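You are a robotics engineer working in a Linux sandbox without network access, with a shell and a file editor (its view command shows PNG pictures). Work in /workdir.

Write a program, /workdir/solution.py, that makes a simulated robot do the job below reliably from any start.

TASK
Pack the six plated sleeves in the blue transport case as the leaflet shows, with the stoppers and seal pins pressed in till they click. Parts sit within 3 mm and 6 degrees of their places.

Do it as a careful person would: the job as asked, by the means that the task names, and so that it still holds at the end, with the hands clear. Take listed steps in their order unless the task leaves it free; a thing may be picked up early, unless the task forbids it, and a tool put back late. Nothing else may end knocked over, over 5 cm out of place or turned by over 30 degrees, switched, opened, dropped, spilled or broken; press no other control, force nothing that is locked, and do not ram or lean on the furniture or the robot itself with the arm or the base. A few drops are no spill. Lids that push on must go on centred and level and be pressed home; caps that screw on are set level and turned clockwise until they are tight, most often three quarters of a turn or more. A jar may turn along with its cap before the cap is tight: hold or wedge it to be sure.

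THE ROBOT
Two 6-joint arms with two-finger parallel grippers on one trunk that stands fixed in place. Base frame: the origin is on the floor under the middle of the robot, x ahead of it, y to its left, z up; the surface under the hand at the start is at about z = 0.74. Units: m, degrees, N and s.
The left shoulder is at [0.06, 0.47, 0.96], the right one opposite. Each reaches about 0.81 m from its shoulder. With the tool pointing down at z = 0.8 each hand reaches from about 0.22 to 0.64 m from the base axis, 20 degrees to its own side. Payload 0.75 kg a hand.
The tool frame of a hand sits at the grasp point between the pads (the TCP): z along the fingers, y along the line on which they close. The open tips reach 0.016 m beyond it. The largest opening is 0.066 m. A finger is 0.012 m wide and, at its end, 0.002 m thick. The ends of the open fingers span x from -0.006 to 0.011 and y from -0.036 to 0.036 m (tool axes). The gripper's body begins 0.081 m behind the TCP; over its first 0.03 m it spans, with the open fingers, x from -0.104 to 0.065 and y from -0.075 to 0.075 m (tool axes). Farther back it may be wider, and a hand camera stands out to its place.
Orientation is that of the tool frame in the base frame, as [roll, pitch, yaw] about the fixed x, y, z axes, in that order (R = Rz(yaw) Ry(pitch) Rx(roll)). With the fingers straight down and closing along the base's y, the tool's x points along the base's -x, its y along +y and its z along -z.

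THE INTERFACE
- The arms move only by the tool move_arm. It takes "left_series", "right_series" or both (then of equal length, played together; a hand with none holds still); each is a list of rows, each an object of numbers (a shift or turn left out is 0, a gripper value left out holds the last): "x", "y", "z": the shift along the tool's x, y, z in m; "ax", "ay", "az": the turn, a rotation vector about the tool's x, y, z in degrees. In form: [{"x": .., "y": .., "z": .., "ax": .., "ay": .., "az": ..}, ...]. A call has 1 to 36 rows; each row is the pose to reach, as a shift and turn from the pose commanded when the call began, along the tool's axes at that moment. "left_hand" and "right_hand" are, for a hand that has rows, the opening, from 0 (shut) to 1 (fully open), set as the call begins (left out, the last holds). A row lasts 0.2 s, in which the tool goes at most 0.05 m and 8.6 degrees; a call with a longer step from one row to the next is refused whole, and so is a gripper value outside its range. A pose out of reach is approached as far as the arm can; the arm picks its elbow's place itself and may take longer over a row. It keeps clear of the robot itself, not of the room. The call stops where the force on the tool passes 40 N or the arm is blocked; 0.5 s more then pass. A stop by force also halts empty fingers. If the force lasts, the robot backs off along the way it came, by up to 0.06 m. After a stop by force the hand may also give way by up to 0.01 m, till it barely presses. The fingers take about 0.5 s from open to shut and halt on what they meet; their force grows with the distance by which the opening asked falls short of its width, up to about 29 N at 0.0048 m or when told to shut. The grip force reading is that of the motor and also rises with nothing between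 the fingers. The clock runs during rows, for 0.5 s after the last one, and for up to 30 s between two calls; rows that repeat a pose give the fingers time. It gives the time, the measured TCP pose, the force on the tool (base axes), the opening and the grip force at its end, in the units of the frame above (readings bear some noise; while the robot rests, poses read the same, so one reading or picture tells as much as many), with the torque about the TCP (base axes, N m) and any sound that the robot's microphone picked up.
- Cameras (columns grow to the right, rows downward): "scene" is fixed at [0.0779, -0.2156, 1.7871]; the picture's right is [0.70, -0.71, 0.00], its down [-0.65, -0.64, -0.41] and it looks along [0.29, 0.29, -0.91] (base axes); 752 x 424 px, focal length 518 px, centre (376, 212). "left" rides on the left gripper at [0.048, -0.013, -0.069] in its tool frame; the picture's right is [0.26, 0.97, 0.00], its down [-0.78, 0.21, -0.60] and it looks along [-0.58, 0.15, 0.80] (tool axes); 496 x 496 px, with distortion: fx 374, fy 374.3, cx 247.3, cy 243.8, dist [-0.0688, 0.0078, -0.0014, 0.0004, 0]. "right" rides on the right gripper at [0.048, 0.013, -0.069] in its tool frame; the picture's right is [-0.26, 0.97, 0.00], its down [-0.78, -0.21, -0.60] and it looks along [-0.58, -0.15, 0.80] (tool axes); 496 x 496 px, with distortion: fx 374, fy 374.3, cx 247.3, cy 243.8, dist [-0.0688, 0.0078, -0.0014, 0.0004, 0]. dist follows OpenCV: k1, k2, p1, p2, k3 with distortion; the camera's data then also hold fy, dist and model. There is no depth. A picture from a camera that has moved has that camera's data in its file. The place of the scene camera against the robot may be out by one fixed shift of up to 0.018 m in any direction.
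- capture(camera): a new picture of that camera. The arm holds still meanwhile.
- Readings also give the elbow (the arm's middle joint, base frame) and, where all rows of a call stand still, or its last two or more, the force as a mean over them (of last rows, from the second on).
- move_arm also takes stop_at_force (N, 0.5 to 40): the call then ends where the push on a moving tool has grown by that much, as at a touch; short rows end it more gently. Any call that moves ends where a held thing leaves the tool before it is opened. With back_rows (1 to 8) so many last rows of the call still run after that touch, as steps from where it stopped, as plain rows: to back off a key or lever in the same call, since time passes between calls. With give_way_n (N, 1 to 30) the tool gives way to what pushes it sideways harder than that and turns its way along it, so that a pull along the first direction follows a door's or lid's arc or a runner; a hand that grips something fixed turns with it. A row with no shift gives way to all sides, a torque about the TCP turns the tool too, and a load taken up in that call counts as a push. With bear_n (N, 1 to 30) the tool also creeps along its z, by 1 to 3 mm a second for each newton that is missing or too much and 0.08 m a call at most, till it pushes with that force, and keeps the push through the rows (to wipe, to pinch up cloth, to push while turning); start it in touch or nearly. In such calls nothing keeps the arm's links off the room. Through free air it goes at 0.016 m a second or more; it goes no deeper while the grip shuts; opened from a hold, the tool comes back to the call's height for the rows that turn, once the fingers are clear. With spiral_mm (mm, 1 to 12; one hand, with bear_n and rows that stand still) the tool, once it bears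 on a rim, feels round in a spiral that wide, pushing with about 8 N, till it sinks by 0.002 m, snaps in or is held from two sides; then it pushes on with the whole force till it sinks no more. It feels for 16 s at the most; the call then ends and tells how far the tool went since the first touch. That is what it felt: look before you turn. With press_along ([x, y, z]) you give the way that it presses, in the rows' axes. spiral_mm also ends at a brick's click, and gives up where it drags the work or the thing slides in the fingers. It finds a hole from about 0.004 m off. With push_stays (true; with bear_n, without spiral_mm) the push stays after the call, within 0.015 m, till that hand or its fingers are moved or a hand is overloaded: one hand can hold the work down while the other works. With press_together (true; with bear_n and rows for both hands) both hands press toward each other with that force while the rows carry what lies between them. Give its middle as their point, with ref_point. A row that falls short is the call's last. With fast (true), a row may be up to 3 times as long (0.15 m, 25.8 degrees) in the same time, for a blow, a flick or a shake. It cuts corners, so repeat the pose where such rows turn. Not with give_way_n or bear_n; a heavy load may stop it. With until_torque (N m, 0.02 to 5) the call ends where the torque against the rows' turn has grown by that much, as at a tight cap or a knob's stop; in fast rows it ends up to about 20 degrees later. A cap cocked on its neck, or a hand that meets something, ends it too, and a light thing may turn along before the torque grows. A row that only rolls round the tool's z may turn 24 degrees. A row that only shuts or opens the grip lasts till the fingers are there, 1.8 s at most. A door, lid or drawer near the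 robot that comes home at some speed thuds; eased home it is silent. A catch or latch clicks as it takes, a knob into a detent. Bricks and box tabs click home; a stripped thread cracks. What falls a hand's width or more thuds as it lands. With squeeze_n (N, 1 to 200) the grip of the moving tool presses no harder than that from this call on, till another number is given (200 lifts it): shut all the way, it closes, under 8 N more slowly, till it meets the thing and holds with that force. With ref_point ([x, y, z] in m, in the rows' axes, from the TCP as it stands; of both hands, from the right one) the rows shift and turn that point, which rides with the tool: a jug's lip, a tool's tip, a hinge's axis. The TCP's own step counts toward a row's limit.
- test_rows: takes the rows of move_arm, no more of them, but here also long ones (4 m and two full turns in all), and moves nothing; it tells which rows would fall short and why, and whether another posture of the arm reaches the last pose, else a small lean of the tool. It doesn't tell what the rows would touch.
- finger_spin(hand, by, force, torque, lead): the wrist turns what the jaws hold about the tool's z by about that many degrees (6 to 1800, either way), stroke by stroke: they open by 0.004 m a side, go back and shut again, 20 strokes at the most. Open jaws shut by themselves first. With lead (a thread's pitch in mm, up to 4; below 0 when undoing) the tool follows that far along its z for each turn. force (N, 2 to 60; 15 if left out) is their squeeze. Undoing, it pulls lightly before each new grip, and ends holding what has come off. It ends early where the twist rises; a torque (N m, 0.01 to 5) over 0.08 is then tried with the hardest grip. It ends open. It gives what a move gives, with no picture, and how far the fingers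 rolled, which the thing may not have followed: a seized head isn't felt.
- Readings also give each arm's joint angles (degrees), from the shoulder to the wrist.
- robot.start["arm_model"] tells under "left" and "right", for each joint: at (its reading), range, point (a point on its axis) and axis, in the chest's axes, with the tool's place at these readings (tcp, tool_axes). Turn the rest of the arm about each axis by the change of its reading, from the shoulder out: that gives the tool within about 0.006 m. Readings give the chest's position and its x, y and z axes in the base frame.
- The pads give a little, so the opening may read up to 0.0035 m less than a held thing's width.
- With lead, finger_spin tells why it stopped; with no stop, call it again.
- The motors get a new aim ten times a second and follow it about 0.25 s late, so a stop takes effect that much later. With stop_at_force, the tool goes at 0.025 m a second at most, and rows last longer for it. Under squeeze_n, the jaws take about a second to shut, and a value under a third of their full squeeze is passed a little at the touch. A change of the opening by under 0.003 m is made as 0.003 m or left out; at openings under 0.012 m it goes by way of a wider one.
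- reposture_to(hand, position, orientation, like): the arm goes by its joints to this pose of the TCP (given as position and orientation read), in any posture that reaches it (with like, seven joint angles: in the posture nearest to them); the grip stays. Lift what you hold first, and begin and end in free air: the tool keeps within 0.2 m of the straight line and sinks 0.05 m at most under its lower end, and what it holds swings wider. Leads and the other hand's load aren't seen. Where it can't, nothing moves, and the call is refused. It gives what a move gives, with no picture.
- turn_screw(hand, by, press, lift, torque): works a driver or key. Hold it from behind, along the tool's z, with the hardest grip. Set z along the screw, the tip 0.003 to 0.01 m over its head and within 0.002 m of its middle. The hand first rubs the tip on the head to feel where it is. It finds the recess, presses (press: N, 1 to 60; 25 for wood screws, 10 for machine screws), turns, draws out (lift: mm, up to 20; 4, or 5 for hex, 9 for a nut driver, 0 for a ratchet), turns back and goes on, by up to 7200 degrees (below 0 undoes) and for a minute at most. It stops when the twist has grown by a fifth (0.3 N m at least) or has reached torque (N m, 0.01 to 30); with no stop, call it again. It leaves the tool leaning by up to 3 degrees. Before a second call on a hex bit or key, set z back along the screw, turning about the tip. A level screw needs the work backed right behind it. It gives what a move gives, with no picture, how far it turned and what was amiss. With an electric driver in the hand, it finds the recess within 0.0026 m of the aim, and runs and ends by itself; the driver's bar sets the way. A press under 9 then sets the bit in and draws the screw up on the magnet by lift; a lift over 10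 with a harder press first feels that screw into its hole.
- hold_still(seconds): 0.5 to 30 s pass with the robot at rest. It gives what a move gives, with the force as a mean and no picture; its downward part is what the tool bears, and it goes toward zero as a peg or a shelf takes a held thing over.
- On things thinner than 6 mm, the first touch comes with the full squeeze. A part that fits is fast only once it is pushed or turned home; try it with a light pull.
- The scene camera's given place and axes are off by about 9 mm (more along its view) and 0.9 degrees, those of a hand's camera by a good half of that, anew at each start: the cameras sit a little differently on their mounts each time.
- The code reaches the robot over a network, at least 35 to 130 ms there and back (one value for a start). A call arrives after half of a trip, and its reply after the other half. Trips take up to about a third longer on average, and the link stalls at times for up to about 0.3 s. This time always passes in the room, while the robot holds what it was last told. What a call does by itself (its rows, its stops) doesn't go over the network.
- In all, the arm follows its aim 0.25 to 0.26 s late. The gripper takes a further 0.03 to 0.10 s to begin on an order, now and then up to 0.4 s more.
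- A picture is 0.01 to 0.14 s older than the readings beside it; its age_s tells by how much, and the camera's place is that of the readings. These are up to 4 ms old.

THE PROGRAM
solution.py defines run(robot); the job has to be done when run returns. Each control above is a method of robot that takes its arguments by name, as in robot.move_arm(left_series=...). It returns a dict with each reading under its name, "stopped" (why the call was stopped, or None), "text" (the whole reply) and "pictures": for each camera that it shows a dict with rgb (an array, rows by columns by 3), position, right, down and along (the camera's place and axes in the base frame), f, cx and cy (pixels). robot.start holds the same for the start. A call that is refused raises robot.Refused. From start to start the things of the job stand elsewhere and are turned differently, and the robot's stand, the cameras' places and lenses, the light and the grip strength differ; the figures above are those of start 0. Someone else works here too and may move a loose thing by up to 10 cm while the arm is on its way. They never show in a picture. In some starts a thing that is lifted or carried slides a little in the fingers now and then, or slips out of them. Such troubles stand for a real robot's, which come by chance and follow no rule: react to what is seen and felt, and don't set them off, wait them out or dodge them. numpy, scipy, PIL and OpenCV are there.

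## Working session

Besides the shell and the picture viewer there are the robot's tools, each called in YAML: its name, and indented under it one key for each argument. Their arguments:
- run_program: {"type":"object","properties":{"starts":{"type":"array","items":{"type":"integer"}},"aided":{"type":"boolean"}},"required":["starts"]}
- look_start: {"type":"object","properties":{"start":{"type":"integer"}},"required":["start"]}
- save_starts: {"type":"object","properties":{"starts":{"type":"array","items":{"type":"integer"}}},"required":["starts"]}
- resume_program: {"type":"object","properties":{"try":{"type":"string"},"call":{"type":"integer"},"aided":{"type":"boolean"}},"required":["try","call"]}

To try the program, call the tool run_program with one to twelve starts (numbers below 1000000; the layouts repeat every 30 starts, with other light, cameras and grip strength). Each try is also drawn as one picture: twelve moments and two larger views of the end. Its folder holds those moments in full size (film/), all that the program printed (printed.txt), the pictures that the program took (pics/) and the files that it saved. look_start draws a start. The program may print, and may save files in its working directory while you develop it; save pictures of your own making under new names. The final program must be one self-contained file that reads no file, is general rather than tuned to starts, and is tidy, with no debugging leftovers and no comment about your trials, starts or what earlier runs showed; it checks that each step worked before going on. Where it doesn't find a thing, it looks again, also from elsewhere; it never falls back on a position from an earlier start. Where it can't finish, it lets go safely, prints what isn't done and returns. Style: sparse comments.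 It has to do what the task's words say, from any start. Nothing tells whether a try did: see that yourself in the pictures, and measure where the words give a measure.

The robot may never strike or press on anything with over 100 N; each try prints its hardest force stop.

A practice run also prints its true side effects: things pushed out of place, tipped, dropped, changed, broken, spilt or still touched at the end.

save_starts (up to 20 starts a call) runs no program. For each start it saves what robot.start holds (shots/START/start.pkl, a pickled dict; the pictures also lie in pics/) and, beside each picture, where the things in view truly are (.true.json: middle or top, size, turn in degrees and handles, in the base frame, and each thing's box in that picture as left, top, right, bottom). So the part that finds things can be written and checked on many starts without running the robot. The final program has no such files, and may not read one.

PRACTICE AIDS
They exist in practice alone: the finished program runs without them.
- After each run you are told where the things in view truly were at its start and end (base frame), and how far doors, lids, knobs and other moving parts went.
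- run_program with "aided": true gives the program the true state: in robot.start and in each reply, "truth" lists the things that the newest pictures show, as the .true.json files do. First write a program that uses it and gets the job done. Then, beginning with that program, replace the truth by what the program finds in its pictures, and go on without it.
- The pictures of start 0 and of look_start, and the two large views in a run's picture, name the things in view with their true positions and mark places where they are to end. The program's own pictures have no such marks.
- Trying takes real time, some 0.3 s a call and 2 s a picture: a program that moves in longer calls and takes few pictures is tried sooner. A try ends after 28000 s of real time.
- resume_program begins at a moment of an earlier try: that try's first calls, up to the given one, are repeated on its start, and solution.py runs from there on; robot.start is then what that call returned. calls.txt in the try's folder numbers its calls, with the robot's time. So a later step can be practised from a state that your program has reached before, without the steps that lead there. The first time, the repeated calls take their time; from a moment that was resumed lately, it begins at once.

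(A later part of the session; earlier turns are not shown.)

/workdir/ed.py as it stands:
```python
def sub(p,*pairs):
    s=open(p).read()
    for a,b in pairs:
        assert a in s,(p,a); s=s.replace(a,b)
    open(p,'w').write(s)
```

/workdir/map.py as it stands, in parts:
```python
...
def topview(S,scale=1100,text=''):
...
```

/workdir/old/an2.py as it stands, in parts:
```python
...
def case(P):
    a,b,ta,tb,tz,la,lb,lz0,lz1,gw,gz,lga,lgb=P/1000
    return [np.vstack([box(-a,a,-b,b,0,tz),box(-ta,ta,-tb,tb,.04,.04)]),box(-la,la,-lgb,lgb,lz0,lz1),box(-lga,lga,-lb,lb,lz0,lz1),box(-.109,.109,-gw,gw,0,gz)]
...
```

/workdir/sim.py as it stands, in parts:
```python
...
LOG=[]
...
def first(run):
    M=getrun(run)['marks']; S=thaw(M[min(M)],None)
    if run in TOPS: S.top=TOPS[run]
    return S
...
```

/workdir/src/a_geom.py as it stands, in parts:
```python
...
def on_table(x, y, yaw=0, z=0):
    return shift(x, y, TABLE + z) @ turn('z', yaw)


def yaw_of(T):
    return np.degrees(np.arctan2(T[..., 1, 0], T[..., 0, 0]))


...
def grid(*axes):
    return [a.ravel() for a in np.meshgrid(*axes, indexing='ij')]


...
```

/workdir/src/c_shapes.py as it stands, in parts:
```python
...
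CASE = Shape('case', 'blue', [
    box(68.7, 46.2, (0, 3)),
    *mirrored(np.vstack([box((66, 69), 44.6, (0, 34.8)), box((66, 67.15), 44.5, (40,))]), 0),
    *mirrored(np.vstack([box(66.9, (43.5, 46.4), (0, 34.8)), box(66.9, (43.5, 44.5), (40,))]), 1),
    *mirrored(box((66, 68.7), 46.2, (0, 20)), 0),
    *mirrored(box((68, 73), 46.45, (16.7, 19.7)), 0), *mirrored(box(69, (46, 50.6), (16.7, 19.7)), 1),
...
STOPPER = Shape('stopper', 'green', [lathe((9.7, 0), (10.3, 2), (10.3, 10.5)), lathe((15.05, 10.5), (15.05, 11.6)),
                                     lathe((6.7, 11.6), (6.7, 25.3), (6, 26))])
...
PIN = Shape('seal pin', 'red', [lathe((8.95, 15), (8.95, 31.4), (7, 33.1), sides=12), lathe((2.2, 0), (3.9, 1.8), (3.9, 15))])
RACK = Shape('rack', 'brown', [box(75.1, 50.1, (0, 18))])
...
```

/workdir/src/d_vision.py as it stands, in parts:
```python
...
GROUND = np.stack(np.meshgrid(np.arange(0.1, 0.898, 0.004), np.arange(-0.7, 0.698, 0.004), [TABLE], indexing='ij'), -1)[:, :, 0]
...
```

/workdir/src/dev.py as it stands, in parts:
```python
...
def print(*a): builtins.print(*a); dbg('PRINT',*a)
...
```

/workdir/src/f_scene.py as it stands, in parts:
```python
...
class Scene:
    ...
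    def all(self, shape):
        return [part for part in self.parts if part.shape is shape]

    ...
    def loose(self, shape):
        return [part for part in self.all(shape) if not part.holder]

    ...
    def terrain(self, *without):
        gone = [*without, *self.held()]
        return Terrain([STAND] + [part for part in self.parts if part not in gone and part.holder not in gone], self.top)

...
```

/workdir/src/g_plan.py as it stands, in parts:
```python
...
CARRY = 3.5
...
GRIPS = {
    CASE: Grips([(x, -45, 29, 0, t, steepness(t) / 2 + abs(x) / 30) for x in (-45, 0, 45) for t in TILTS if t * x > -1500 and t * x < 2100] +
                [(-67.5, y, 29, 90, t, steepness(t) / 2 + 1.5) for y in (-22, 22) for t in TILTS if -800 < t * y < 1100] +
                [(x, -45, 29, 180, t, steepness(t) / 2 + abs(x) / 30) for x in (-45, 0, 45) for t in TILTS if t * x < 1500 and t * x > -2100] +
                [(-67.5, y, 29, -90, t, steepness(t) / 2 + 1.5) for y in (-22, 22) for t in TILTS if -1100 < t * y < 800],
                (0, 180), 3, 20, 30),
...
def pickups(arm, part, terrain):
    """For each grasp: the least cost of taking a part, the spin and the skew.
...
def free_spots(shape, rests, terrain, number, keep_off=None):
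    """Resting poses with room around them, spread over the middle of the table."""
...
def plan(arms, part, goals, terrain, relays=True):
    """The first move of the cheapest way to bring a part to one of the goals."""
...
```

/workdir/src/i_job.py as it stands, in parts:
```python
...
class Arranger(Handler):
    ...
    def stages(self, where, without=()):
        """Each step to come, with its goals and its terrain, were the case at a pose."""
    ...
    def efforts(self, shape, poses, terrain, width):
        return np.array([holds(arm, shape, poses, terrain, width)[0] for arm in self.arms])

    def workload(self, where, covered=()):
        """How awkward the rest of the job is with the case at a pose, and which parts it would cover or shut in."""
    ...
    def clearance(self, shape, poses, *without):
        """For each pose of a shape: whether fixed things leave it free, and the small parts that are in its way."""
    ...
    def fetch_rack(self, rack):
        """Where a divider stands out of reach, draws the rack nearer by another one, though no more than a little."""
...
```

```bash
cd /workdir && cat src/i_job.py; cat src/dev.py src/e10.py
```

```text
# ---------------------------------------------------------------- arranging the table

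AREA = Shape('area', None, [box(100, 100, (0, 30))])
ZONE = Shape('zone', None, [box(135, 75, (0, 50))])


class Arranger(Handler):
    """Finds lost parts, and moves things to where the arms can work on them."""

    home = None

    def open_seats(self, shape):
        places = [part.place for part in self.packed(shape)]
        wanted = [shift(z=PLUGGED) @ part.place for part in self.packed(SLEEVE)] if shape is STOPPER else seats(shape)
        return [seat for seat in wanted if all(norm((seat - place)[:2, 3]) > 0.015 for place in places)]

    def next_shape(self):
        return next((shape for shape in ORDER if len(self.packed(shape)) < WANTED[shape]), None)

    def nearest_arm(self, point):
        return min(self.arms, key=lambda arm: norm(arm.shoulder - point))

    def confirm(self, part, views):
        """Whether a view shows a part about where it is thought to be."""
        for view in views:
            fit = self.measure(part, view, part.pose)
            if fit.hits > 15 and fit.share > 0.6:
                part.pose = slid(part, fit.pose)
                return True
        return False

    def find_case(self, views):
        shape, others = self.looks(self.case)
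        around = [part for part in others if not part.holder]

        def verify(_, where):
            fit = self.settled_fit(shape, where, views, around)
            return fit if fit and fit.hits > 90 and fit.share > 0.5 else None

        fit, yaw = max(search(shape, views, around, verify), key=lambda fit: fit.merit, default=None), yaw_of(self.case.pose)
        if fit:
            self.case.pose = on_table(*fit.pose[:2, 3], yaw + wrap(yaw_of(fit.pose) - yaw, 180))
        return fit

    def find_fallen_in(self, shape, views):
        """A part that slipped over its seat may have gone in; one that has to click still counts as loose."""
        for seat in self.open_seats(shape) if shape is self.next_shape() else ():
            part = Part(shape, shift(z=UNCLICKED.get(shape, 0)) @ seat, self.case)
            if self.lacking(shape) and self.confirm(part, views):
                self.parts.append(Part(shape, part.pose) if shape in UNCLICKED else part)

    def seek(self, shape, point, part=None):
        """Looks from several sides round a point, then all over the table; first of all where a doubted part was."""
        self.parts.append(UNSEEN)
        try:
            views = list(self.tour(self.nearest_arm(point), Part(AREA, on_table(*point[:2])), 3, (0.26, 0.3, 0.34)))
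            if part and self.confirm(part, views):
                return
            stale = [part] if shape is not CASE else []
            if shape in (RACK, *DIVIDERS):
                stale += [other for other in self.all(RACK) + self.loose(LONG) + self.loose(SHORT) if other not in self.held()]
            self.parts = [other for other in self.parts if other not in stale]
            for swing in (None, 0, 30, -30):
                views = views if swing is None else self.overview(swing)
                if shape is CASE and self.find_case(views):
                    return
                if shape is not CASE:
                    self.find_fallen_in(shape, views)
                    self.take_stock(views)
                    if not any(map(self.lacking, [shape] + [other.shape for other in stale if other])):
                        return
            raise Missing(f'the {shape.name} is nowhere to be seen')
        finally:
            self.parts.remove(UNSEEN)
            dbg('   sought', shape.name, point, '->', [(p.centre, lean_of(p.pose)) for p in self.loose(shape)])

    def stages(self, where, without=()):
        """Each step to come, with its goals and its terrain, were the case at a pose."""
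        inside = [Part(CASE, where)]
        for k, shape in enumerate(ORDER):
            goals = [where @ seat for seat in seats(shape)]
            if len(self.packed(shape)) < len(goals):
                around = [part for part in self.others(self.case, *without) if not part.holder and part.shape not in ORDER[:k + 1]]
                yield shape, goals, Terrain([STAND] + around + inside)
            inside += [Part(shape, goal) for goal in goals]

    def efforts(self, shape, poses, terrain, width):
        return np.array([holds(arm, shape, poses, terrain, width)[0] for arm in self.arms])

    def workload(self, where, covered=()):
        """How awkward the rest of the job is with the case at a pose, and which parts it would cover or shut in."""
        total, blocked = 0, list(covered)
        for shape, goals, terrain in self.stages(where, covered):
            grips, waiting = GRIPS[shape], [part for part in self.loose(shape) if part not in covered]
            costs = self.efforts(shape, goals, terrain, grips.loose) + grips.cost
            if waiting:
                picks = self.efforts(shape, [part.pose for part in waiting], terrain, grips.opening)
                if shape in DIVIDERS and np.isfinite(picks.max(1)).any():
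                    costs += picks.max(1, keepdims=True)
                blocked += [part for part, cost in zip(waiting, picks.min((0, 2))) if shape in SMALL and cost > 5]
            total += costs.min((0, 2)).max() * (2 if shape in (STOPPER, PIN) else 1)
        return total + 1.3 * CARRY * len(blocked), blocked

    def clearance(self, shape, poses, *without):
        """For each pose of a shape: whether fixed things leave it free, and the small parts that are in its way."""
        small = [part for kind in SMALL for part in self.loose(kind)]
        poses, points = shift(z=0.002) @ poses, skin(shape, 0.012)
        terrain, covered = self.terrain(*without, *small), [[] for _ in poses]
        free = (terrain.room(poses, points) > 2) & terrain.bears(poses, points)
        for part in small:
            for i in np.flatnonzero(free)[Terrain([part]).room(poses[free], points) < 3]:
                covered[i].append(part)
        return free, covered

    def shut_in(self, parts, where):
        """Those of the parts that no grasp reaches past the empty case at a pose."""
        terrain = Terrain([STAND, Part(CASE, where)] + self.others(self.case, *self.movable()))
        return [part for part in parts if not any(np.isfinite(pickups(arm, part, terrain)[0]).any() for arm in self.arms)]

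    def best_place(self):
        """Where the case is best packed, and the small parts that have to make way."""
        limit, blocked = self.workload(self.case.pose)
        best, trapped = (self.case.pose, blocked), self.shut_in(blocked, self.case.pose)
        dbg('  workload', limit, [p.shape.name for p in blocked], len(trapped))
        limit += 50 * len(trapped) - 1.5 * CARRY
        if limit < 6 or self.packed(LONG):
            return best
        x, y, yaw = grid(np.arange(0.4, 0.55, 0.015), np.arange(-0.18, 0.19, 0.02), range(30, 151, 15))
        places = on_table(x, y, yaw)
        free, covered = self.clearance(CASE, places, self.case)
        aside, clearing = (y / 0.12) ** 2, 1.3 * CARRY * np.array([len(parts) for parts in covered])
        rank = np.where(free, clearing + aside + ((x - 0.4) / 0.06) ** 2 + ((yaw - 90) / 50) ** 2, np.inf)
        for i in np.argsort(rank)[:min(30, free.sum())]:
            if clearing[i] + aside[i] + 5 < limit:
                cost, blocked = self.workload(places[i], covered[i])
                cost += aside[i] + 50 * len(self.shut_in(trapped, places[i]))
                if cost < limit and plan(self.arms, self.case, [places[i]], self.terrain(self.case, *blocked)):
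                    best, limit = (places[i], blocked), cost
        dbg('  better', best[0][:2, 3], yaw_of(best[0]), [p.shape.name for p in best[1]], limit)
        return best

    def handy_spots(self, part, where):
        """Free spots from which a part will be easy to pack, with the case at a pose."""
        shape, grips = part.shape, GRIPS[part.shape]
        spots = free_spots(shape, shape.rests, self.terrain(part), 100, Terrain([Part(ZONE, where), Part(ZONE, on_table(*part.centre[:2]))]))
        for goals, terrain in (stage[1:] for stage in self.stages(where) if stage[0] is shape and spots):
            costs = self.efforts(shape, spots, terrain, grips.opening)
            costs += np.minimum(self.efforts(shape, goals, terrain, grips.loose).min(1, keepdims=True) + grips.cost, 8)
            spots = [spots[i] for i in np.argsort(costs.min((0, 2)))[:25]]
        return spots

    def carry(self, part, goals):
        """Brings a part to one of some spots on the table; tells whether there was a way."""
        for _ in range(10 if goals else 0):
            move = plan(self.arms, part, goals, self.terrain(part))
            if move is None:
                break
            dbg('   carry', part.shape.name, part.centre, move.arm.side, 'cost %.1f' % move.cost, 'skew', move.skew, 'to', move.target[:2, 3], move.goal)
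            try:
                if not move.arm.load:
                    self.take(move)
                    continue
                self.set_down(move)
            except Trouble:
                part.failures += 1
                raise
            if move.goal is not None:
                return True
        return False

    def set_aside(self, part, where):
        for _ in range(3):
            spots = self.handy_spots(part, where)
            if self.carry(part, spots):
                return True
            if not spots or self.held() or not self.unblock(part, spots, where):
                break
        return False

    def movable(self):
        return [part for shape in (*SMALL, HOOD) for part in self.loose(shape)]

    def unblock(self, part, goals, where):
        """Moves one of the neighbours that shut in a part or its goals."""
        around = sorted((other for other in self.movable() if other is not part),
                        key=lambda other: min(norm(other.centre - point) for point in (part.centre, goals[0][:3, 3])))[:8]
        if not plan(self.arms, part, goals, self.terrain(part, *around)):
            return False
        for other in around[::-1]:
            if plan(self.arms, part, goals, self.terrain(part, *(rest for rest in around if rest is not other))):
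                around.remove(other)
        dbg('  unblock', part.shape.name, [p.shape.name for p in around])
        return any(self.carry(other, self.handy_spots(other, where)) for other in around)

    def make_room(self):
        where, blocked = self.best_place()
        waiting = [part for part in blocked if not self.set_aside(part, where)]
        if norm(where - self.case.pose) > 0.01 and self.clearance(CASE, where[None], self.case)[1] == [[]] and self.carry(self.case, [where]):
            arm = next(arm for arm in self.arms if not arm.parked)
            self.locate(self.case, self.look_at(arm, self.case, arm.tool()))
            for part in waiting:
                self.set_aside(part, where)

    def fetch_rack(self, rack):
        """Where a divider stands out of reach, draws the rack nearer by another one, though no more than a little."""
        dividers = self.loose(LONG) + self.loose(SHORT)

        def effort(motions):
            terrain = self.terrain(rack, *dividers)
            return np.max([(self.efforts(part.shape, motions @ part.pose, terrain, GRIPS[part.shape].opening)
                            + GRIPS[part.shape].cost).min((0, 2)) for part in dividers], 0)

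        now = effort(np.eye(4)[None])[0]
        dbg('  rack effort', now)
        if now < 5.5:
            return
        centre, heading = self.home = self.home or (rack.centre, yaw_of(rack.pose))
        pull, way, yaw = grid((0.018, 0.027, 0.036), range(120, 241, 15), range(-18, 19, 6))
        motions = (pose(p=centre - rack.centre + apply(turn('z', way), [1, 0, 0]) * pull[:, None])
                   @ about(rack.centre, wrap(heading - yaw_of(rack.pose), 180) + yaw))
        free, covered = self.clearance(RACK, motions @ rack.pose, rack, *dividers)
        cost = effort(motions) + (pull / 0.036) ** 2 + (yaw / 18) ** 2 + CARRY * np.array([len(parts) for parts in covered])
        i = np.argmin(np.where(free, cost, np.inf))
        dbg('  better rack', pull[i], way[i], yaw[i], cost[i], len(covered[i]))
        if free[i] and cost[i] < now and all(self.set_aside(part, self.case.pose) for part in covered[i]):
            moves = [plan(self.arms, part, [motions[i] @ part.pose], self.terrain(rack, *dividers)) for part in dividers]
            if any(moves):
                move = min(filter(None, moves), key=lambda move: move.cost)
                self.drag(move, motions[i] @ move.part.pose)
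                self.seek(RACK, apply(motions[i], rack.centre))


# ---------------------------------------------------------------- the job

class Packer(Arranger):
    def inspect(self, part, views):
        """Checks that a part sits in the case, and measures where."""
        part.place = shift(*part.place[:2, 3], seats(part.shape)[0][2, 3]) @ turn('z', yaw_of(part.place))
        cases = [self.locate(self.case, view) for view in views]
        fits = [self.measure(part, view, case @ part.place) for view, case in zip(views, cases)]
        seen = [inv(case) @ fit.pose for case, fit in zip(cases, fits) if fit.hits > 20 and fit.share > 0.5]
        if seen:
            dbg('   SEAT', *[pr(s) for s in seen])
            part.place = shift(*np.mean(seen, 0)[:2, 3], part.place[2, 3]) @ turn('z', yaw_of(seen[0]))
        elif any(fit.absent for fit in fits):
            raise Lost(part)
        for sleeve in self.packed(SLEEVE) if part.shape is STOPPER else ():
            if norm((sleeve.place - part.place)[:2, 3]) < 0.015:
                sleeve.place = shift(z=-PLUGGED) @ part.place

    def astray(self, part):
        """The shift, in the frame of the case, that would bring a packed part to the middle of its seat."""
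        return min(((seat - part.place)[:2, 3] for seat in seats(part.shape)), key=norm)

    def straighten(self):
        """The cells leave the sleeves too much play: those off the middle are shifted by their stoppers."""
        for allowed in (0.0014, 0.0017, 0.002, 0.0023, np.inf):
            views = list(self.tour(self.nearest_arm(self.case.centre), self.case, 2, (0.21, 0.25)))
            for part in self.packed(STOPPER):
                self.inspect(part, views)
            crooked = [part for part in self.packed(STOPPER) if norm(self.astray(part)) > allowed]
            dbg('  AUDIT', [round(norm(self.astray(part)) * 1e3, 1) for part in self.packed(STOPPER)])
            truth(self, 'stopper')
            if not crooked:
                return
            for part in crooked:
                place = shift(*self.astray(part)) @ part.place
                move = plan(self.arms, part, [self.case.pose @ place], self.terrain(part), relays=False)
                if move:
                    self.drag(move, place, PLUGGED)
                    self.inspect(part, [self.see(move.arm)])

    def prepare(self, shape):
        for rack in self.all(RACK) if shape in DIVIDERS else ():
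            self.fetch_rack(rack)
        if shape is HOOD:
            self.straighten()
        self.make_room()

    def advance(self, shape):
        """Takes up the next part of a shape, or puts the one in hand where it goes."""
        goals = [self.case.pose @ seat for seat in self.open_seats(shape)]
        held = self.held()
        parts = held or self.loose(shape)
        moves = [plan(self.arms, part, goals, self.terrain(part)) for part in parts]
        if not any(moves):
            if not held and any(self.unblock(part, goals, self.case.pose) for part in parts):
                return
            raise Stuck(f'there is no way to pack the {shape.name}')
        move = min(filter(None, moves), key=lambda move: move.cost)
        dbg('  ', move.arm.side, move.part.centre, 'goal', move.goal, 'cost %.1f' % move.cost, 'skew', move.skew, 'grasp', pr(move.grasp @ shift(*TIP))[:3], 'tilt %.0f' % (180 - lean_of(move.grasp)))
        try:
            if not held:
                if shape is HOOD and move.goal is not None and not move.skew:
                    self.travel(move.arm, shift(z=ENTRY[HOOD]) @ move.target @ move.grasp, OPENING)
                    self.locate(self.case, self.see(move.arm))
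                self.take(move)
            elif move.goal is None:
                self.set_down(move)
            else:
                {LONG: self.slot_in, SHORT: self.slot_in, SLEEVE: self.stand_in, STOPPER: self.press_in,
                 HOOD: self.cover, PIN: self.press_in}[shape](move)
                self.release(move.arm, self.case)
                self.inspect(move.part, [self.see(move.arm)])
                truth(self, shape.name)
        except Trouble:
            move.part.failures += 1
            raise

    def back_off(self):
        for arm in self.arms:
            if not arm.parked and apply(arm.tool(), TIP)[2] < TABLE + 0.15:
                if not arm.load:
                    arm.grip(max(arm.width, 0.013))
                arm.follow(arm.climb(arm.tool(), 0.04 * ease(7)), learn=False)

    def recover(self, trouble):
        dbg('TROUBLE', self.robot.n, trouble)
        self.back_off()
        if isinstance(trouble, Lost):
            part = trouble.part
            if trouble.dropped and part is not self.case:
                self.parts.remove(part)
            self.seek(part.shape, part.centre, None if trouble.dropped else part)
        elif isinstance(trouble, Stuck):
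            self.put_down()

    def pack(self):
        """Works through the leaflet; gives up only after many troubles with no progress between them."""
        pending, prepared, troubles, record = None, None, 0, 0
        for _ in range(250):
            shape, held = self.next_shape(), self.held()
            if not pending and not shape:
                return
            mark(self, shape and shape.name)
            try:
                if pending:
                    trouble, pending = pending, None
                    prepared = None if isinstance(trouble, Stuck) else prepared
                    self.recover(trouble)
                elif held and held[0].shape is not shape:
                    if not self.set_aside(held[0], self.case.pose):
                        self.put_down()
                elif not self.loose(shape):
                    self.seek(shape, self.case.centre)
                elif prepared is not shape and not held:
                    self.prepare(shape)
                    prepared = shape
                else:
                    self.advance(shape)
            except (Trouble, self.robot.Refused) as trouble:
                done = sum(len(self.packed(kind)) for kind in ORDER)
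                troubles = troubles * (done <= record) + (4 if isinstance(trouble, Missing) else 1)
                pending, record = trouble, max(done, record)
                if troubles > 11:
                    raise

    def put_down(self):
        """Sets whatever is held on a free spot, just as it hangs."""
        for arm in self.arms:
            if arm.load:
                shape, hanging, terrain = arm.load.shape, arm.tool() @ arm.grasp, self.terrain()
                x, y, yaw = grid(np.arange(0.28, 0.6, 0.02), np.arange(-0.5, 0.51, 0.02), (-30, 0, 30))
                spots = on_table(x, y, yaw) @ resting(shape, pose(hanging[:3, :3]))[0]
                cost = strain(arm, spots @ inv(arm.grasp), GRIPS[shape].loose, 0.03, terrain)
                room = terrain.room(shift(z=0.002) @ spots, skin(shape)) * terrain.bears(spots, skin(shape))
                spot = spots[np.argmin(np.minimum(cost, 99) - 30 * room)]
                self.travel(arm, shift(z=0.015) @ spot @ inv(arm.grasp))
                self.lower(arm, spot)
                self.release(arm)

    def finish(self):
        """Leaves the hands empty and clear, and tells what is not done."""
        for step in (self.back_off, self.put_down, *(functools.partial(self.park, arm) for arm in self.arms)):
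            try:
                step()
            except (Trouble, self.robot.Refused) as trouble:
                print(f'While clearing the hands: {trouble}.')
        left = [f'{WANTED[shape] - len(self.packed(shape))} x {shape.name}' for shape in ORDER if len(self.packed(shape)) < WANTED[shape]]
        left += ['centring a sleeve' for part in self.packed(STOPPER) if norm(self.astray(part)) > 0.003]
        print('Not done: ' + ', '.join(left) + '.' if left else 'The case is packed and sealed.')


def run(robot):
    packer = Packer(robot)
    try:
        packer.survey()
        packer.pack()
    except (Trouble, robot.Refused) as trouble:
        print(f'Giving up: {trouble}.')
    packer.finish()

import builtins, pickle, time, traceback, io, base64
def dbg(*a):
    with open('out.txt','a') as f: builtins.print(*a,file=f)
np.set_printoptions(precision=2,suppress=True,linewidth=220)
SHAPES={s.name:s for s in(CASE,LONG,SHORT,SLEEVE,STOPPER,HOOD,PIN,RACK,BLOCK,LEAFLET)}
class Recorder:
    def __init__(s,r,n=0): s.r=r; s.start=r.start; s.Refused=r.Refused; s.log=[('start',{},r.start,'')]; s.tag=''; s.n=n; s.marks={}; s.shots=[]; s.t0=time.time()
    def __getattr__(s,n):
        def f(**k):
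            x=getattr(s.r,n)(**k); s.n+=1; s.log.append((n,k,small(x),s.n)); s.now=x.get('time_s') or vars(s).get('now')
            if n=='move_arm':
                odd=[l for l in x['text'].split('\n') if 'reach' in l or not l.startswith(('left','right','chest','time_s','stop'))]
                if x['stopped'] or odd: dbg('   [call %d]'%s.n,x['stopped'],str(odd)[:300])
            return x
        return f
def small(x):
    x=dict(x); x['pictures']={c:dict(p,rgb=cv2.imencode('.jpg',p['rgb'],[1,97,cv2.IMWRITE_JPEG_SAMPLING_FACTOR,cv2.IMWRITE_JPEG_SAMPLING_FACTOR_444])[1]) for c,p in (x.get('pictures') or {}).items()}
    return x
def freeze(o):
    def conv(x):
        if isinstance(x,Shape): return ('S',x.name)
        if isinstance(x,Recorder): return ('R',)
        if isinstance(x,(Part,Arm)):
            k=id(x)
            if k not in table: table[k]=None; table[k]=(type(x).__name__,{a:conv(None if a=='patches' else b) for a,b in vars(x).items()})
            return ('O',k)
        if isinstance(x,np.ndarray): return ('A',x.tolist())
        if isinstance(x,(list,tuple)): return ('L',[conv(y) for y in x])
        if isinstance(x,dict): return ('D',[(conv(a),conv(b)) for a,b in x.items()])
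        return ('V',x.item() if isinstance(x,np.generic) else x)
    table={}; return conv(dict(vars(o))),table
def thaw(data,robot):
    top,table=data; made={}
    def conv(x):
        t=x[0]
        if t=='S': return SHAPES[x[1]]
        if t=='R': return robot
        if t=='O':
            if x[1] not in made:
                c,d=table[x[1]]; made[x[1]]=o=object.__new__(globals()[c]); o.__dict__.update({a:conv(b) for a,b in d.items()})
            return made[x[1]]
        if t=='A': return np.array(x[1])
        if t=='L': return [conv(y) for y in x[1]]
        if t=='D': return {conv(a):conv(b) for a,b in x[1]}
        return x[1]
    o=object.__new__(Packer); o.__dict__.update(conv(top))
    for p in o.parts: p.merit=0
    return o
def mark(S,text=''):
    S.robot.marks[S.robot.n]=freeze(S); dbg('== call',S.robot.n,'t',vars(S.robot).get('now'),'real %.0f'%(time.time()-S.robot.t0),text)
_see=Scene.see
def see(S,arm,*a,**k):
    v=_see(S,arm,*a,**k); v.n=S.robot.n
    S.robot.shots.append((S.robot.n,arm.side,freeze(S)) if UNSEEN not in S.parts else (S.robot.n,arm.side,None)); return v
Scene.see=see
def truth(S,*names):
    T=S.robot.capture(camera='scene').get('truth') or []
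    T=T['things'] if isinstance(T,dict) else T
    c=[t for t in T if 'case' in t['name']]
    for t in T:
        if c and any(n in t['name'] for n in names):
            d=apply(turn('z',-c[0]['yaw']),np.array(t['centre'])-c[0]['centre'])*1e3
            if abs(d[:2]).max()<130: dbg('   TRUE',t['name'],d,t['yaw']-c[0]['yaw'],t['foot_top_z'])
def print(*a): builtins.print(*a); dbg('PRINT',*a)
def run(robot):
    r=Recorder(robot,RESUME[0] if RESUME else 0)
    try:
        if RESUME: S=thaw(pickle.loads(base64.b64decode(RESUME[1])),r)
        else: S=Packer(r)
        main(S)
    except Exception:
        dbg(traceback.format_exc()); builtins.print(traceback.format_exc().splitlines()[-1])
    finally:
def describe(S):
    for a in S.arms:
        c=a.calibration; d=untwist(a.mount)
        dbg(a.side,'off',c[:6],'mount',d[:3]*1e3,np.degrees(d[3:]),'n',sum(s[0] is a for s in S.sightings))
    dbg('  '.join('%s(%.0f %.0f %.0f y%.0f)'%(p.shape.name,*p.centre*1e3,yaw_of(p.pose)) for p in S.parts))
def pr(T): x=untwist(T); return np.r_[x[:3]*1e3,np.degrees(x[3:])].round(1)
def main(S):
    try:
        if not RESUME: S.survey(); describe(S)
        S.pack()
    except (Trouble,S.robot.Refused) as t: print('Giving up:',t)
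    S.finish(); mark(S,'end')
```

```bash
cd /workdir && time python3 sim.py 24_28 -v 2>&1 | tail -40; cat map.py | head -50
```

```text
  rack effort 2.3211959805436133
  workload inf [] 0
  better [ 0.51 -0.22] 90.08706261284941 [] inf
TROUBLE 0 there is no way to pack the long divider
  rack effort 2.3211959805436133
  workload inf [] 0
  better [ 0.51 -0.22] 90.08706261284941 [] inf
TROUBLE 0 there is no way to pack the long divider
  rack effort 2.3211959805436133
  workload inf [] 0
  better [ 0.51 -0.22] 90.08706261284941 [] inf
TROUBLE 0 there is no way to pack the long divider
  rack effort 2.3211959805436133
  workload inf [] 0
  better [ 0.51 -0.22] 90.08706261284941 [] inf
TROUBLE 0 there is no way to pack the long divider
  rack effort 2.3211959805436133
  workload inf [] 0
  better [ 0.51 -0.22] 90.08706261284941 [] inf
TROUBLE 0 there is no way to pack the long divider
  rack effort 2.3211959805436133
  workload inf [] 0
  better [ 0.51 -0.22] 90.08706261284941 [] inf
TROUBLE 0 there is no way to pack the long divider
  rack effort 2.3211959805436133
  workload inf [] 0
  better [ 0.51 -0.22] 90.08706261284941 [] inf
TROUBLE 0 there is no way to pack the long divider
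  rack effort 2.3211959805436133
  workload inf [] 0
  better [ 0.51 -0.22] 90.08706261284941 [] inf
TROUBLE 0 there is no way to pack the long divider
  rack effort 2.3211959805436133
  workload inf [] 0
  better [ 0.51 -0.22] 90.08706261284941 [] inf
TROUBLE 0 there is no way to pack the long divider
  rack effort 2.3211959805436133
  workload inf [] 0
  better [ 0.51 -0.22] 90.08706261284941 [] inf
DRAG FAIL there is no way to pack the long divider | 91 s
# top view of a scene
from rv import *
def topview(S,scale=1100,text=''):
    im=np.full((int(.7*scale),int(1.3*scale),3),235,np.uint8)
    uv=lambda P:np.c_[(.65-P[:,1])*scale,(.88-P[:,0])*scale].astype(np.int32)
    for x in np.arange(.2,.9,.1): cv2.line(im,*map(tuple,uv(np.array([[x,.65],[x,-.65]])).tolist()),(205,205,205)); cv2.putText(im,'%.1f'%x,(0,int((.88-x)*scale)),0,.4,(0,0,0))
    for y in np.arange(-.6,.61,.1): cv2.line(im,*map(tuple,uv(np.array([[.18,y],[.88,y]])).tolist()),(205,205,205)); cv2.putText(im,'%.1f'%y,(int((.65-y)*scale),im.shape[0]-3),0,.4,(0,0,0))
    col={'blue':(200,80,30),'gold':(0,170,210),'green':(40,160,40),'red':(30,30,220),'brown':(40,70,120),'white':(120,120,120)}
    for p in S.others():
        for s in p.shape.solids+p.shape.plain: cv2.polylines(im,[cv2.convexHull(uv(apply(p.pose,s)))],True,col[p.shape.colour],1)
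    cv2.putText(im,text,(40,20),0,.7,(0,0,0),2); return im
def last(run): M=getrun(run)['marks']; return thaw(M[max(M)],None)
if __name__=='__main__':
    sheet([topview(last(r),700,r) for r in sys.argv[1:]],2,'v/a.png',1)
real	1m31.820s
user	1m31.021s
sys	0m0.323s
```

```bash
cd /workdir && cat > t32.py <<'E'
from sim import *
import rv
S=first('24_28'); S.robot=R; rv.dbg=print
im=topview(S,1100)
sc=1100
ij=np.argwhere(S.top)
P=GROUND[ij[:,0],ij[:,1]]
uv=np.c_[(.65-P[:,1])*sc,(.88-P[:,0])*sc].astype(int)
for u,v in uv:
    if 0<=v<im.shape[0] and 0<=u<im.shape[1]: im[v,u]=(0,160,0)
cv2.imwrite('v/a.png',im)
T=S.terrain(S.case)
for a in S.arms:
    c,sp,sk=pickups(a,S.case,T); print(a.side,np.isfinite(c).sum(),c.min())
spots=free_spots(CASE,CASE.rests,T,600)
print(len(spots)); print([(s[:2,3].round(2).tolist(),round(float(yaw_of(s)))) for s in spots[:80]])
E
python3 t32.py
```

```text
left 0 inf
right 182 0.014093833289990351
144
[([0.47, -0.1], 160), ([0.45, 0.16], 100), ([0.47, -0.12], 130), ([0.47, 0.18], 80), ([0.45, 0.22], 70), ([0.49, -0.1], 120), ([0.45, 0.18], 100), ([0.45, 0.22], 160), ([0.43, 0.24], 110), ([0.43, 0.24], 140), ([0.49, -0.14], 110), ([0.43, 0.26], 100), ([0.45, 0.24], 120), ([0.41, 0.28], 140), ([0.39, 0.28], 130), ([0.45, 0.22], 140), ([0.43, 0.26], 80), ([0.41, 0.28], 90), ([0.49, -0.1], 130), ([0.47, 0.24], 0), ([0.45, 0.26], 50), ([0.45, 0.26], 80), ([0.41, 0.3], 110), ([0.45, -0.08], 130), ([0.49, 0.22], 160), ([0.49, 0.22], 170), ([0.49, -0.12], 90), ([0.49, -0.16], 90), ([0.41, 0.3], 130), ([0.45, 0.2], 100), ([0.49, 0.2], 170), ([0.49, 0.22], 60), ([0.51, -0.14], 140), ([0.47, 0.24], 40), ([0.39, 0.3], 160), ([0.45, 0.24], 110), ([0.45, -0.1], 130), ([0.47, 0.26], 50), ([0.41, 0.26], 100), ([0.49, 0.22], 50), ([0.49, -0.12], 130), ([0.49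, -0.2], 90), ([0.49, -0.2], 60), ([0.47, 0.22], 90), ([0.47, 0.24], 100), ([0.41, 0.3], 140), ([0.47, -0.1], 120), ([0.45, 0.28], 140), ([0.45, 0.28], 170), ([0.45, 0.24], 90), ([0.43, 0.32], 40), ([0.43, 0.28], 130), ([0.47, 0.22], 70), ([0.47, 0.24], 150), ([0.45, 0.3], 100), ([0.51, -0.2], 90), ([0.41, 0.32], 150), ([0.47, -0.1], 150), ([0.51, -0.14], 130), ([0.43, 0.28], 80), ([0.45, 0.26], 90), ([0.45, 0.28], 70), ([0.47, 0.28], 100), ([0.43, 0.3], 10), ([0.45, 0.28], 10), ([0.49, 0.24], 140), ([0.47, 0.3], 30), ([0.41, 0.26], 130), ([0.49, 0.22], 80), ([0.49, -0.24], 90), ([0.41, 0.32], 100), ([0.45, 0.24], 70), ([0.45, 0.28], 90), ([0.49, -0.14], 100), ([0.41, 0.3], 90), ([0.51, 0.2], 30), ([0.43, 0.34], 10), ([0.45, 0.32], 10), ([0.47, 0.22], 150), ([0.49, -0.24], 70)]
```

View /workdir/v/a.png

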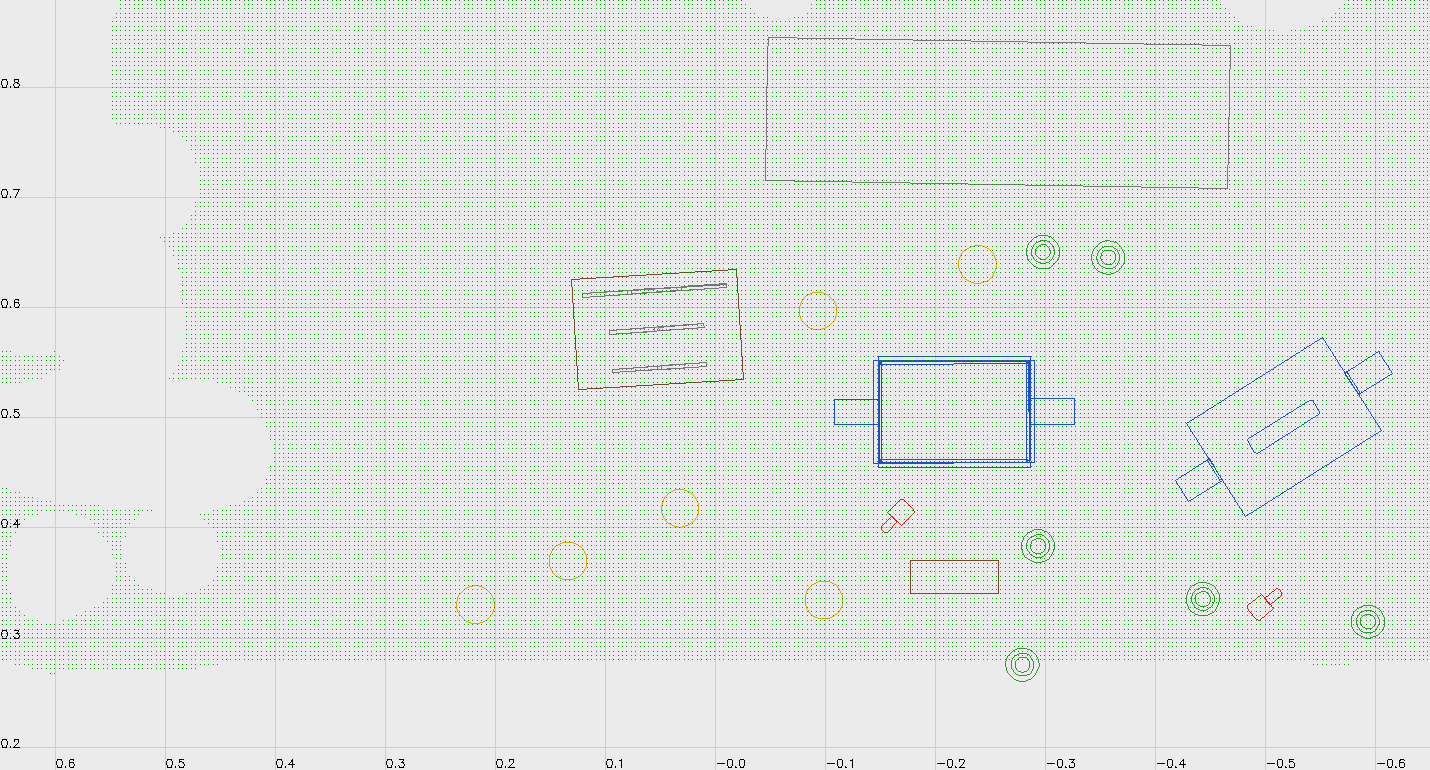

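```bash
cd /workdir && cat > t32.py <<'E'
from sim import *
import rv
S=first('24_28'); S.robot=R; rv.dbg=print
def detail(where,covered=()):
    for shape, goals, terrain in S.stages(where, covered):
        grips, waiting = GRIPS[shape], [part for part in S.loose(shape) if part not in covered]
        costs = S.efforts(shape, goals, terrain, grips.loose) + grips.cost
        picks = S.efforts(shape, [part.pose for part in waiting], terrain, grips.opening)
        print('  ',shape.name,'put',costs.min(2).round(1).tolist(),'pick',picks.min(2).round(1).tolist(), 'joint',(costs+picks.max(1,keepdims=True)).min((0,2)).round(1))
detail(S.case.pose)
x, y, yaw = grid(np.arange(0.4, 0.55, 0.015), np.arange(-0.18, 0.19, 0.02), range(30, 151, 15))
places = on_table(x, y, yaw)
free, covered = S.clearance(CASE, places, S.case)
aside, clearing = (y / 0.12) ** 2, 1.3 * CARRY * np.array([len(parts) for parts in covered])
rank = np.where(free, clearing + aside + ((x - 0.4) / 0.06) ** 2 + ((yaw - 90) / 50) ** 2, np.inf)
for i in np.argsort(rank)[:40]:
    c,b=S.workload(places[i],covered[i])
    m=plan(S.arms,S.case,[places[i]],S.terrain(S.case,*b)) if np.isfinite(c) else None
    print('%.3f %.2f %d'%(x[i],y[i],yaw[i]),'rank %.1f'%rank[i],'cost %.1f'%c,len(b),m and m.cost)
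E
python3 t32.py
```

```text
   long divider put [[inf], [0.2]] pick [[inf], [inf]] joint [inf]
   short divider put [[inf, inf], [0.3, 0.3]] pick [[1.4, 2.9], [inf, inf]] joint [inf inf]
   sleeve put [[inf, inf, inf, inf, inf, inf], [0.2, 0.2, 0.1, 0.0, 0.3, 0.2]] pick [[0.0, 0.0, 0.1, 0.0, inf, inf], [0.0, 0.7, 0.0, 3.4, 0.0, 0.3]] joint [6.3 6.3 6.3 6.3 6.3 6.3]
   stopper put [[inf, inf, inf, inf, inf, inf], [0.5, 0.5, 0.5, 0.5, 0.6, 0.5]] pick [[inf, inf, inf, inf, inf, inf], [0.0, 0.0, 0.0, 0.0, 0.1, 0.0]] joint [1.6 1.6 1.6 1.6 1.6 1.6]
   hood put [[inf], [0.4]] pick [[inf], [0.1]] joint [0.5]
   seal pin put [[inf, 5.0], [1.5, 2.3]] pick [[inf, inf], [0.9, 0.0]] joint [inf inf]
0.400 -0.06 135 rank 1.1 cost inf 0 None
0.430 -0.06 45 rank 1.3 cost 12.5 0 3.8320777151771566
0.430 -0.08 135 rank 1.5 cost inf 1 None
0.415 -0.06 150 rank 1.8 cost inf 0 None
0.475 -0.06 90 rank 1.8 cost inf 0 None
0.445 -0.08 135 rank 1.8 cost inf 1 None
0.430 -0.06 150 rank 1.9 cost inf 0 None
0.475 -0.08 90 rank 2.0 cost inf 1 None
0.445 0.14 105 rank 2.0 cost 12.0 0 10.040875195474786
0.460 -0.10 120 rank 2.1 cost inf 1 None
0.445 -0.10 135 rank 2.1 cost inf 1 None
0.460 -0.08 135 rank 2.3 cost inf 1 None
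0.475 -0.10 105 rank 2.3 cost inf 1 None
0.460 -0.12 120 rank 2.4 cost inf 1 None
0.460 0.14 90 rank 2.4 cost 11.6 0 9.153158048022242
0.445 0.16 105 rank 2.4 cost 11.6 0 10.098643925069059
0.445 -0.08 150 rank 2.4 cost inf 0 None
0.460 -0.10 135 rank 2.5 cost inf 1 None
0.475 -0.10 120 rank 2.6 cost inf 1 None
0.475 -0.12 105 rank 2.7 cost inf 1 None
0.445 -0.10 150 rank 2.7 cost inf 1 None
0.460 0.16 90 rank 2.8 cost 12.4 0 10.07884018370468
0.490 -0.08 105 rank 2.8 cost inf 1 None
0.460 -0.12 135 rank 2.8 cost inf 1 None
0.445 0.18 90 rank 2.8 cost 12.4 0 10.149760500699788
0.475 -0.08 135 rank 2.8 cost inf 1 None
0.430 0.18 120 rank 2.9 cost 13.7 0 10.241633905323427
0.460 0.16 75 rank 2.9 cost 13.1 0 10.135984481060742
0.460 -0.08 150 rank 2.9 cost inf 1 None
0.445 0.18 105 rank 2.9 cost 12.2 0 10.153124802686058
0.475 -0.12 120 rank 2.9 cost inf 1 None
0.475 -0.14 105 rank 3.0 cost inf 1 None
0.490 -0.10 105 rank 3.0 cost inf 1 None
0.475 -0.10 135 rank 3.1 cost inf 1 None
0.460 -0.10 150 rank 3.1 cost inf 1 None
0.445 0.18 120 rank 3.2 cost 15.0 0 10.17990958505263
0.460 0.18 90 rank 3.2 cost 12.4 0 10.114324580514953
0.490 -0.12 90 rank 3.3 cost inf 0 None
0.475 -0.06 150 rank 3.3 cost inf 0 None
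0.475 -0.14 120 rank 3.3 cost inf 1 None
```

```bash
cd /workdir && cat > t32.py <<'E'
from sim import *
import rv
S=first('24_28'); S.robot=R; rv.dbg=print
S.fetch_rack(S.all(RACK)[0]); print(LOG)
def detail(where,covered=()):
    for shape, goals, terrain in S.stages(where, covered):
        grips, waiting = GRIPS[shape], [part for part in S.loose(shape) if part not in covered]
        costs = S.efforts(shape, goals, terrain, grips.loose) + grips.cost
        picks = S.efforts(shape, [part.pose for part in waiting], terrain, grips.opening)
        print('  ',shape.name,'put',costs.min(2).round(1).tolist(),'pick',picks.min(2).round(1).tolist(), 'joint',(costs+picks.max(1,keepdims=True)).min((0,2)).round(1))
detail(S.case.pose)
x, y, yaw = grid(np.arange(0.4, 0.55, 0.015), np.arange(-0.18, 0.19, 0.02), range(30, 151, 15))
places = on_table(x, y, yaw)
free, covered = S.clearance(CASE, places, S.case)
aside, clearing = (y / 0.12) ** 2, 1.3 * CARRY * np.array([len(parts) for parts in covered])
rank = np.where(free, clearing + aside + ((x - 0.4) / 0.06) ** 2 + ((yaw - 90) / 50) ** 2, np.inf)
for i in np.argsort(rank)[:40]:
    c,b=S.workload(places[i],covered[i])
    m=plan(S.arms,S.case,[places[i]],S.terrain(S.case,*b)) if np.isfinite(c) else None
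    print('%.3f %.2f %d'%(x[i],y[i],yaw[i]),'rank %.1f'%rank[i],'cost %.1f'%c,len(b),m and m.cost)
print(len(free_spots(CASE,CASE.rests,S.terrain(S.case),600)))
E
python3 t32.py
```

```text
  rack effort inf
  better rack 0.027 150 12 3.3281404249880593 0
['DRAG']
   long divider put [[inf], [0.2]] pick [[1.0], [inf]] joint [inf]
   short divider put [[inf, inf], [0.3, 0.3]] pick [[0.6, 0.8], [inf, inf]] joint [inf inf]
   sleeve put [[inf, inf, inf, inf, inf, inf], [0.2, 0.2, 0.1, 0.0, 0.3, 0.2]] pick [[0.0, 0.0, 0.1, 0.0, inf, inf], [0.0, 0.7, 0.0, 3.4, 0.0, 0.3]] joint [6.3 6.3 6.3 6.3 6.3 6.3]
   stopper put [[inf, inf, inf, inf, inf, inf], [0.5, 0.5, 0.5, 0.5, 0.6, 0.5]] pick [[inf, inf, inf, inf, inf, inf], [0.0, 0.0, 0.0, 0.0, 0.1, 0.0]] joint [1.6 1.6 1.6 1.6 1.6 1.6]
   hood put [[inf], [0.4]] pick [[inf], [0.1]] joint [0.5]
   seal pin put [[inf, 5.0], [1.5, 2.3]] pick [[inf, inf], [0.9, 0.0]] joint [inf inf]
0.400 -0.06 135 rank 1.1 cost inf 0 None
0.430 -0.08 135 rank 1.5 cost inf 1 None
0.415 -0.06 150 rank 1.8 cost inf 0 None
0.445 -0.08 135 rank 1.8 cost inf 1 None
0.430 -0.06 150 rank 1.9 cost inf 0 None
0.460 -0.10 120 rank 2.1 cost inf 1 None
0.445 -0.10 135 rank 2.1 cost inf 1 None
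0.460 -0.08 135 rank 2.3 cost inf 1 None
0.475 -0.10 105 rank 2.3 cost inf 1 None
0.460 -0.12 120 rank 2.4 cost inf 1 None
0.445 -0.08 150 rank 2.4 cost inf 0 None
0.460 -0.10 135 rank 2.5 cost inf 1 None
0.475 -0.10 120 rank 2.6 cost inf 1 None
0.475 -0.12 105 rank 2.7 cost inf 1 None
0.445 -0.10 150 rank 2.7 cost inf 1 None
0.460 -0.12 135 rank 2.8 cost inf 1 None
0.475 -0.08 135 rank 2.8 cost inf 1 None
0.460 -0.08 150 rank 2.9 cost inf 1 None
0.475 -0.12 120 rank 2.9 cost inf 1 None
0.490 -0.10 90 rank 2.9 cost inf 0 None
0.475 -0.14 105 rank 3.0 cost inf 1 None
0.490 -0.10 105 rank 3.0 cost inf 1 None
0.475 -0.10 135 rank 3.1 cost inf 1 None
0.460 -0.10 150 rank 3.1 cost inf 1 None
0.490 -0.12 90 rank 3.3 cost inf 0 None
0.475 -0.06 150 rank 3.3 cost inf 0 None
0.475 -0.14 120 rank 3.3 cost inf 1 None
0.490 -0.10 120 rank 3.3 cost inf 1 None
0.490 -0.12 105 rank 3.3 cost inf 1 None
0.475 -0.12 135 rank 3.4 cost inf 1 None
0.475 -0.08 150 rank 3.4 cost inf 1 None
0.490 -0.08 135 rank 3.5 cost inf 1 None
0.490 -0.12 120 rank 3.6 cost inf 1 None
0.490 -0.14 90 rank 3.6 cost inf 0 None
0.475 -0.10 150 rank 3.7 cost inf 1 None
0.490 -0.14 105 rank 3.7 cost inf 1 None
0.475 -0.14 135 rank 3.7 cost inf 1 None
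0.490 -0.10 135 rank 3.8 cost inf 1 None
0.490 -0.14 120 rank 4.0 cost inf 1 None
0.475 -0.12 150 rank 4.0 cost inf 1 None
122
```

```bash
cd /workdir && cat ed.py && python3 - <<'E'
from ed import sub
sub('src/i_job.py',
('''    def workload(self, where, covered=()):''','''    def workload(self, where, covered=(), limit=np.inf):'''),
('''            total += costs.min((0, 2)).max() * (2 if shape in (STOPPER, PIN) else 1)
''','''            total += costs.min((0, 2)).max() * (2 if shape in (STOPPER, PIN) else 1)
            if total > limit:
                return np.inf, []
'''),
('''        for i in np.argsort(rank)[:min(30, free.sum())]:
            if clearing[i] + aside[i] + 5 < limit:
                cost, blocked = self.workload(places[i], covered[i])
''','''        for k, i in enumerate(np.argsort(rank)[:min(400, free.sum())]):
            if clearing[i] + aside[i] + 5 < limit and (k < 30 or limit > 18 + k / 10):
                cost, blocked = self.workload(places[i], covered[i], min(limit, 99))
'''))
E
time python3 sim.py 24_28 -v 2>&1 | grep -v "^   " | tail -40
```

```text
def sub(p,*pairs):
    s=open(p).read()
    for a,b in pairs:
        assert a in s,(p,a); s=s.replace(a,b)
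    open(p,'w').write(s)
24_28:   rack effort inf
  better rack 0.027 150 12 3.3281404249880593 0
  workload inf [] 0
  better [ 0.4 -0. ] 90.0 ['sleeve'] 16.016664044967197
  rack effort 1.3832272361796452
  workload 8.22510090097024 [] 0
  workload 5.3089018933292955 [] 0
  workload 4.849015453297347 [] 0
  workload 3.2102738664055517 [] 0
  workload 2.5616457792868594 [] 0
DRAG slL4> caR4> diL7 diL5 diL6 slR4 slL4 slL4 slL4 slR4 slR6 stR4 stR4 stR4 stR5 stR5 stR6 hoR5 piR6 piR18> piL12> piL6 | 9 s
real	0m10.238s
user	0m10.142s
sys	0m0.267s
```

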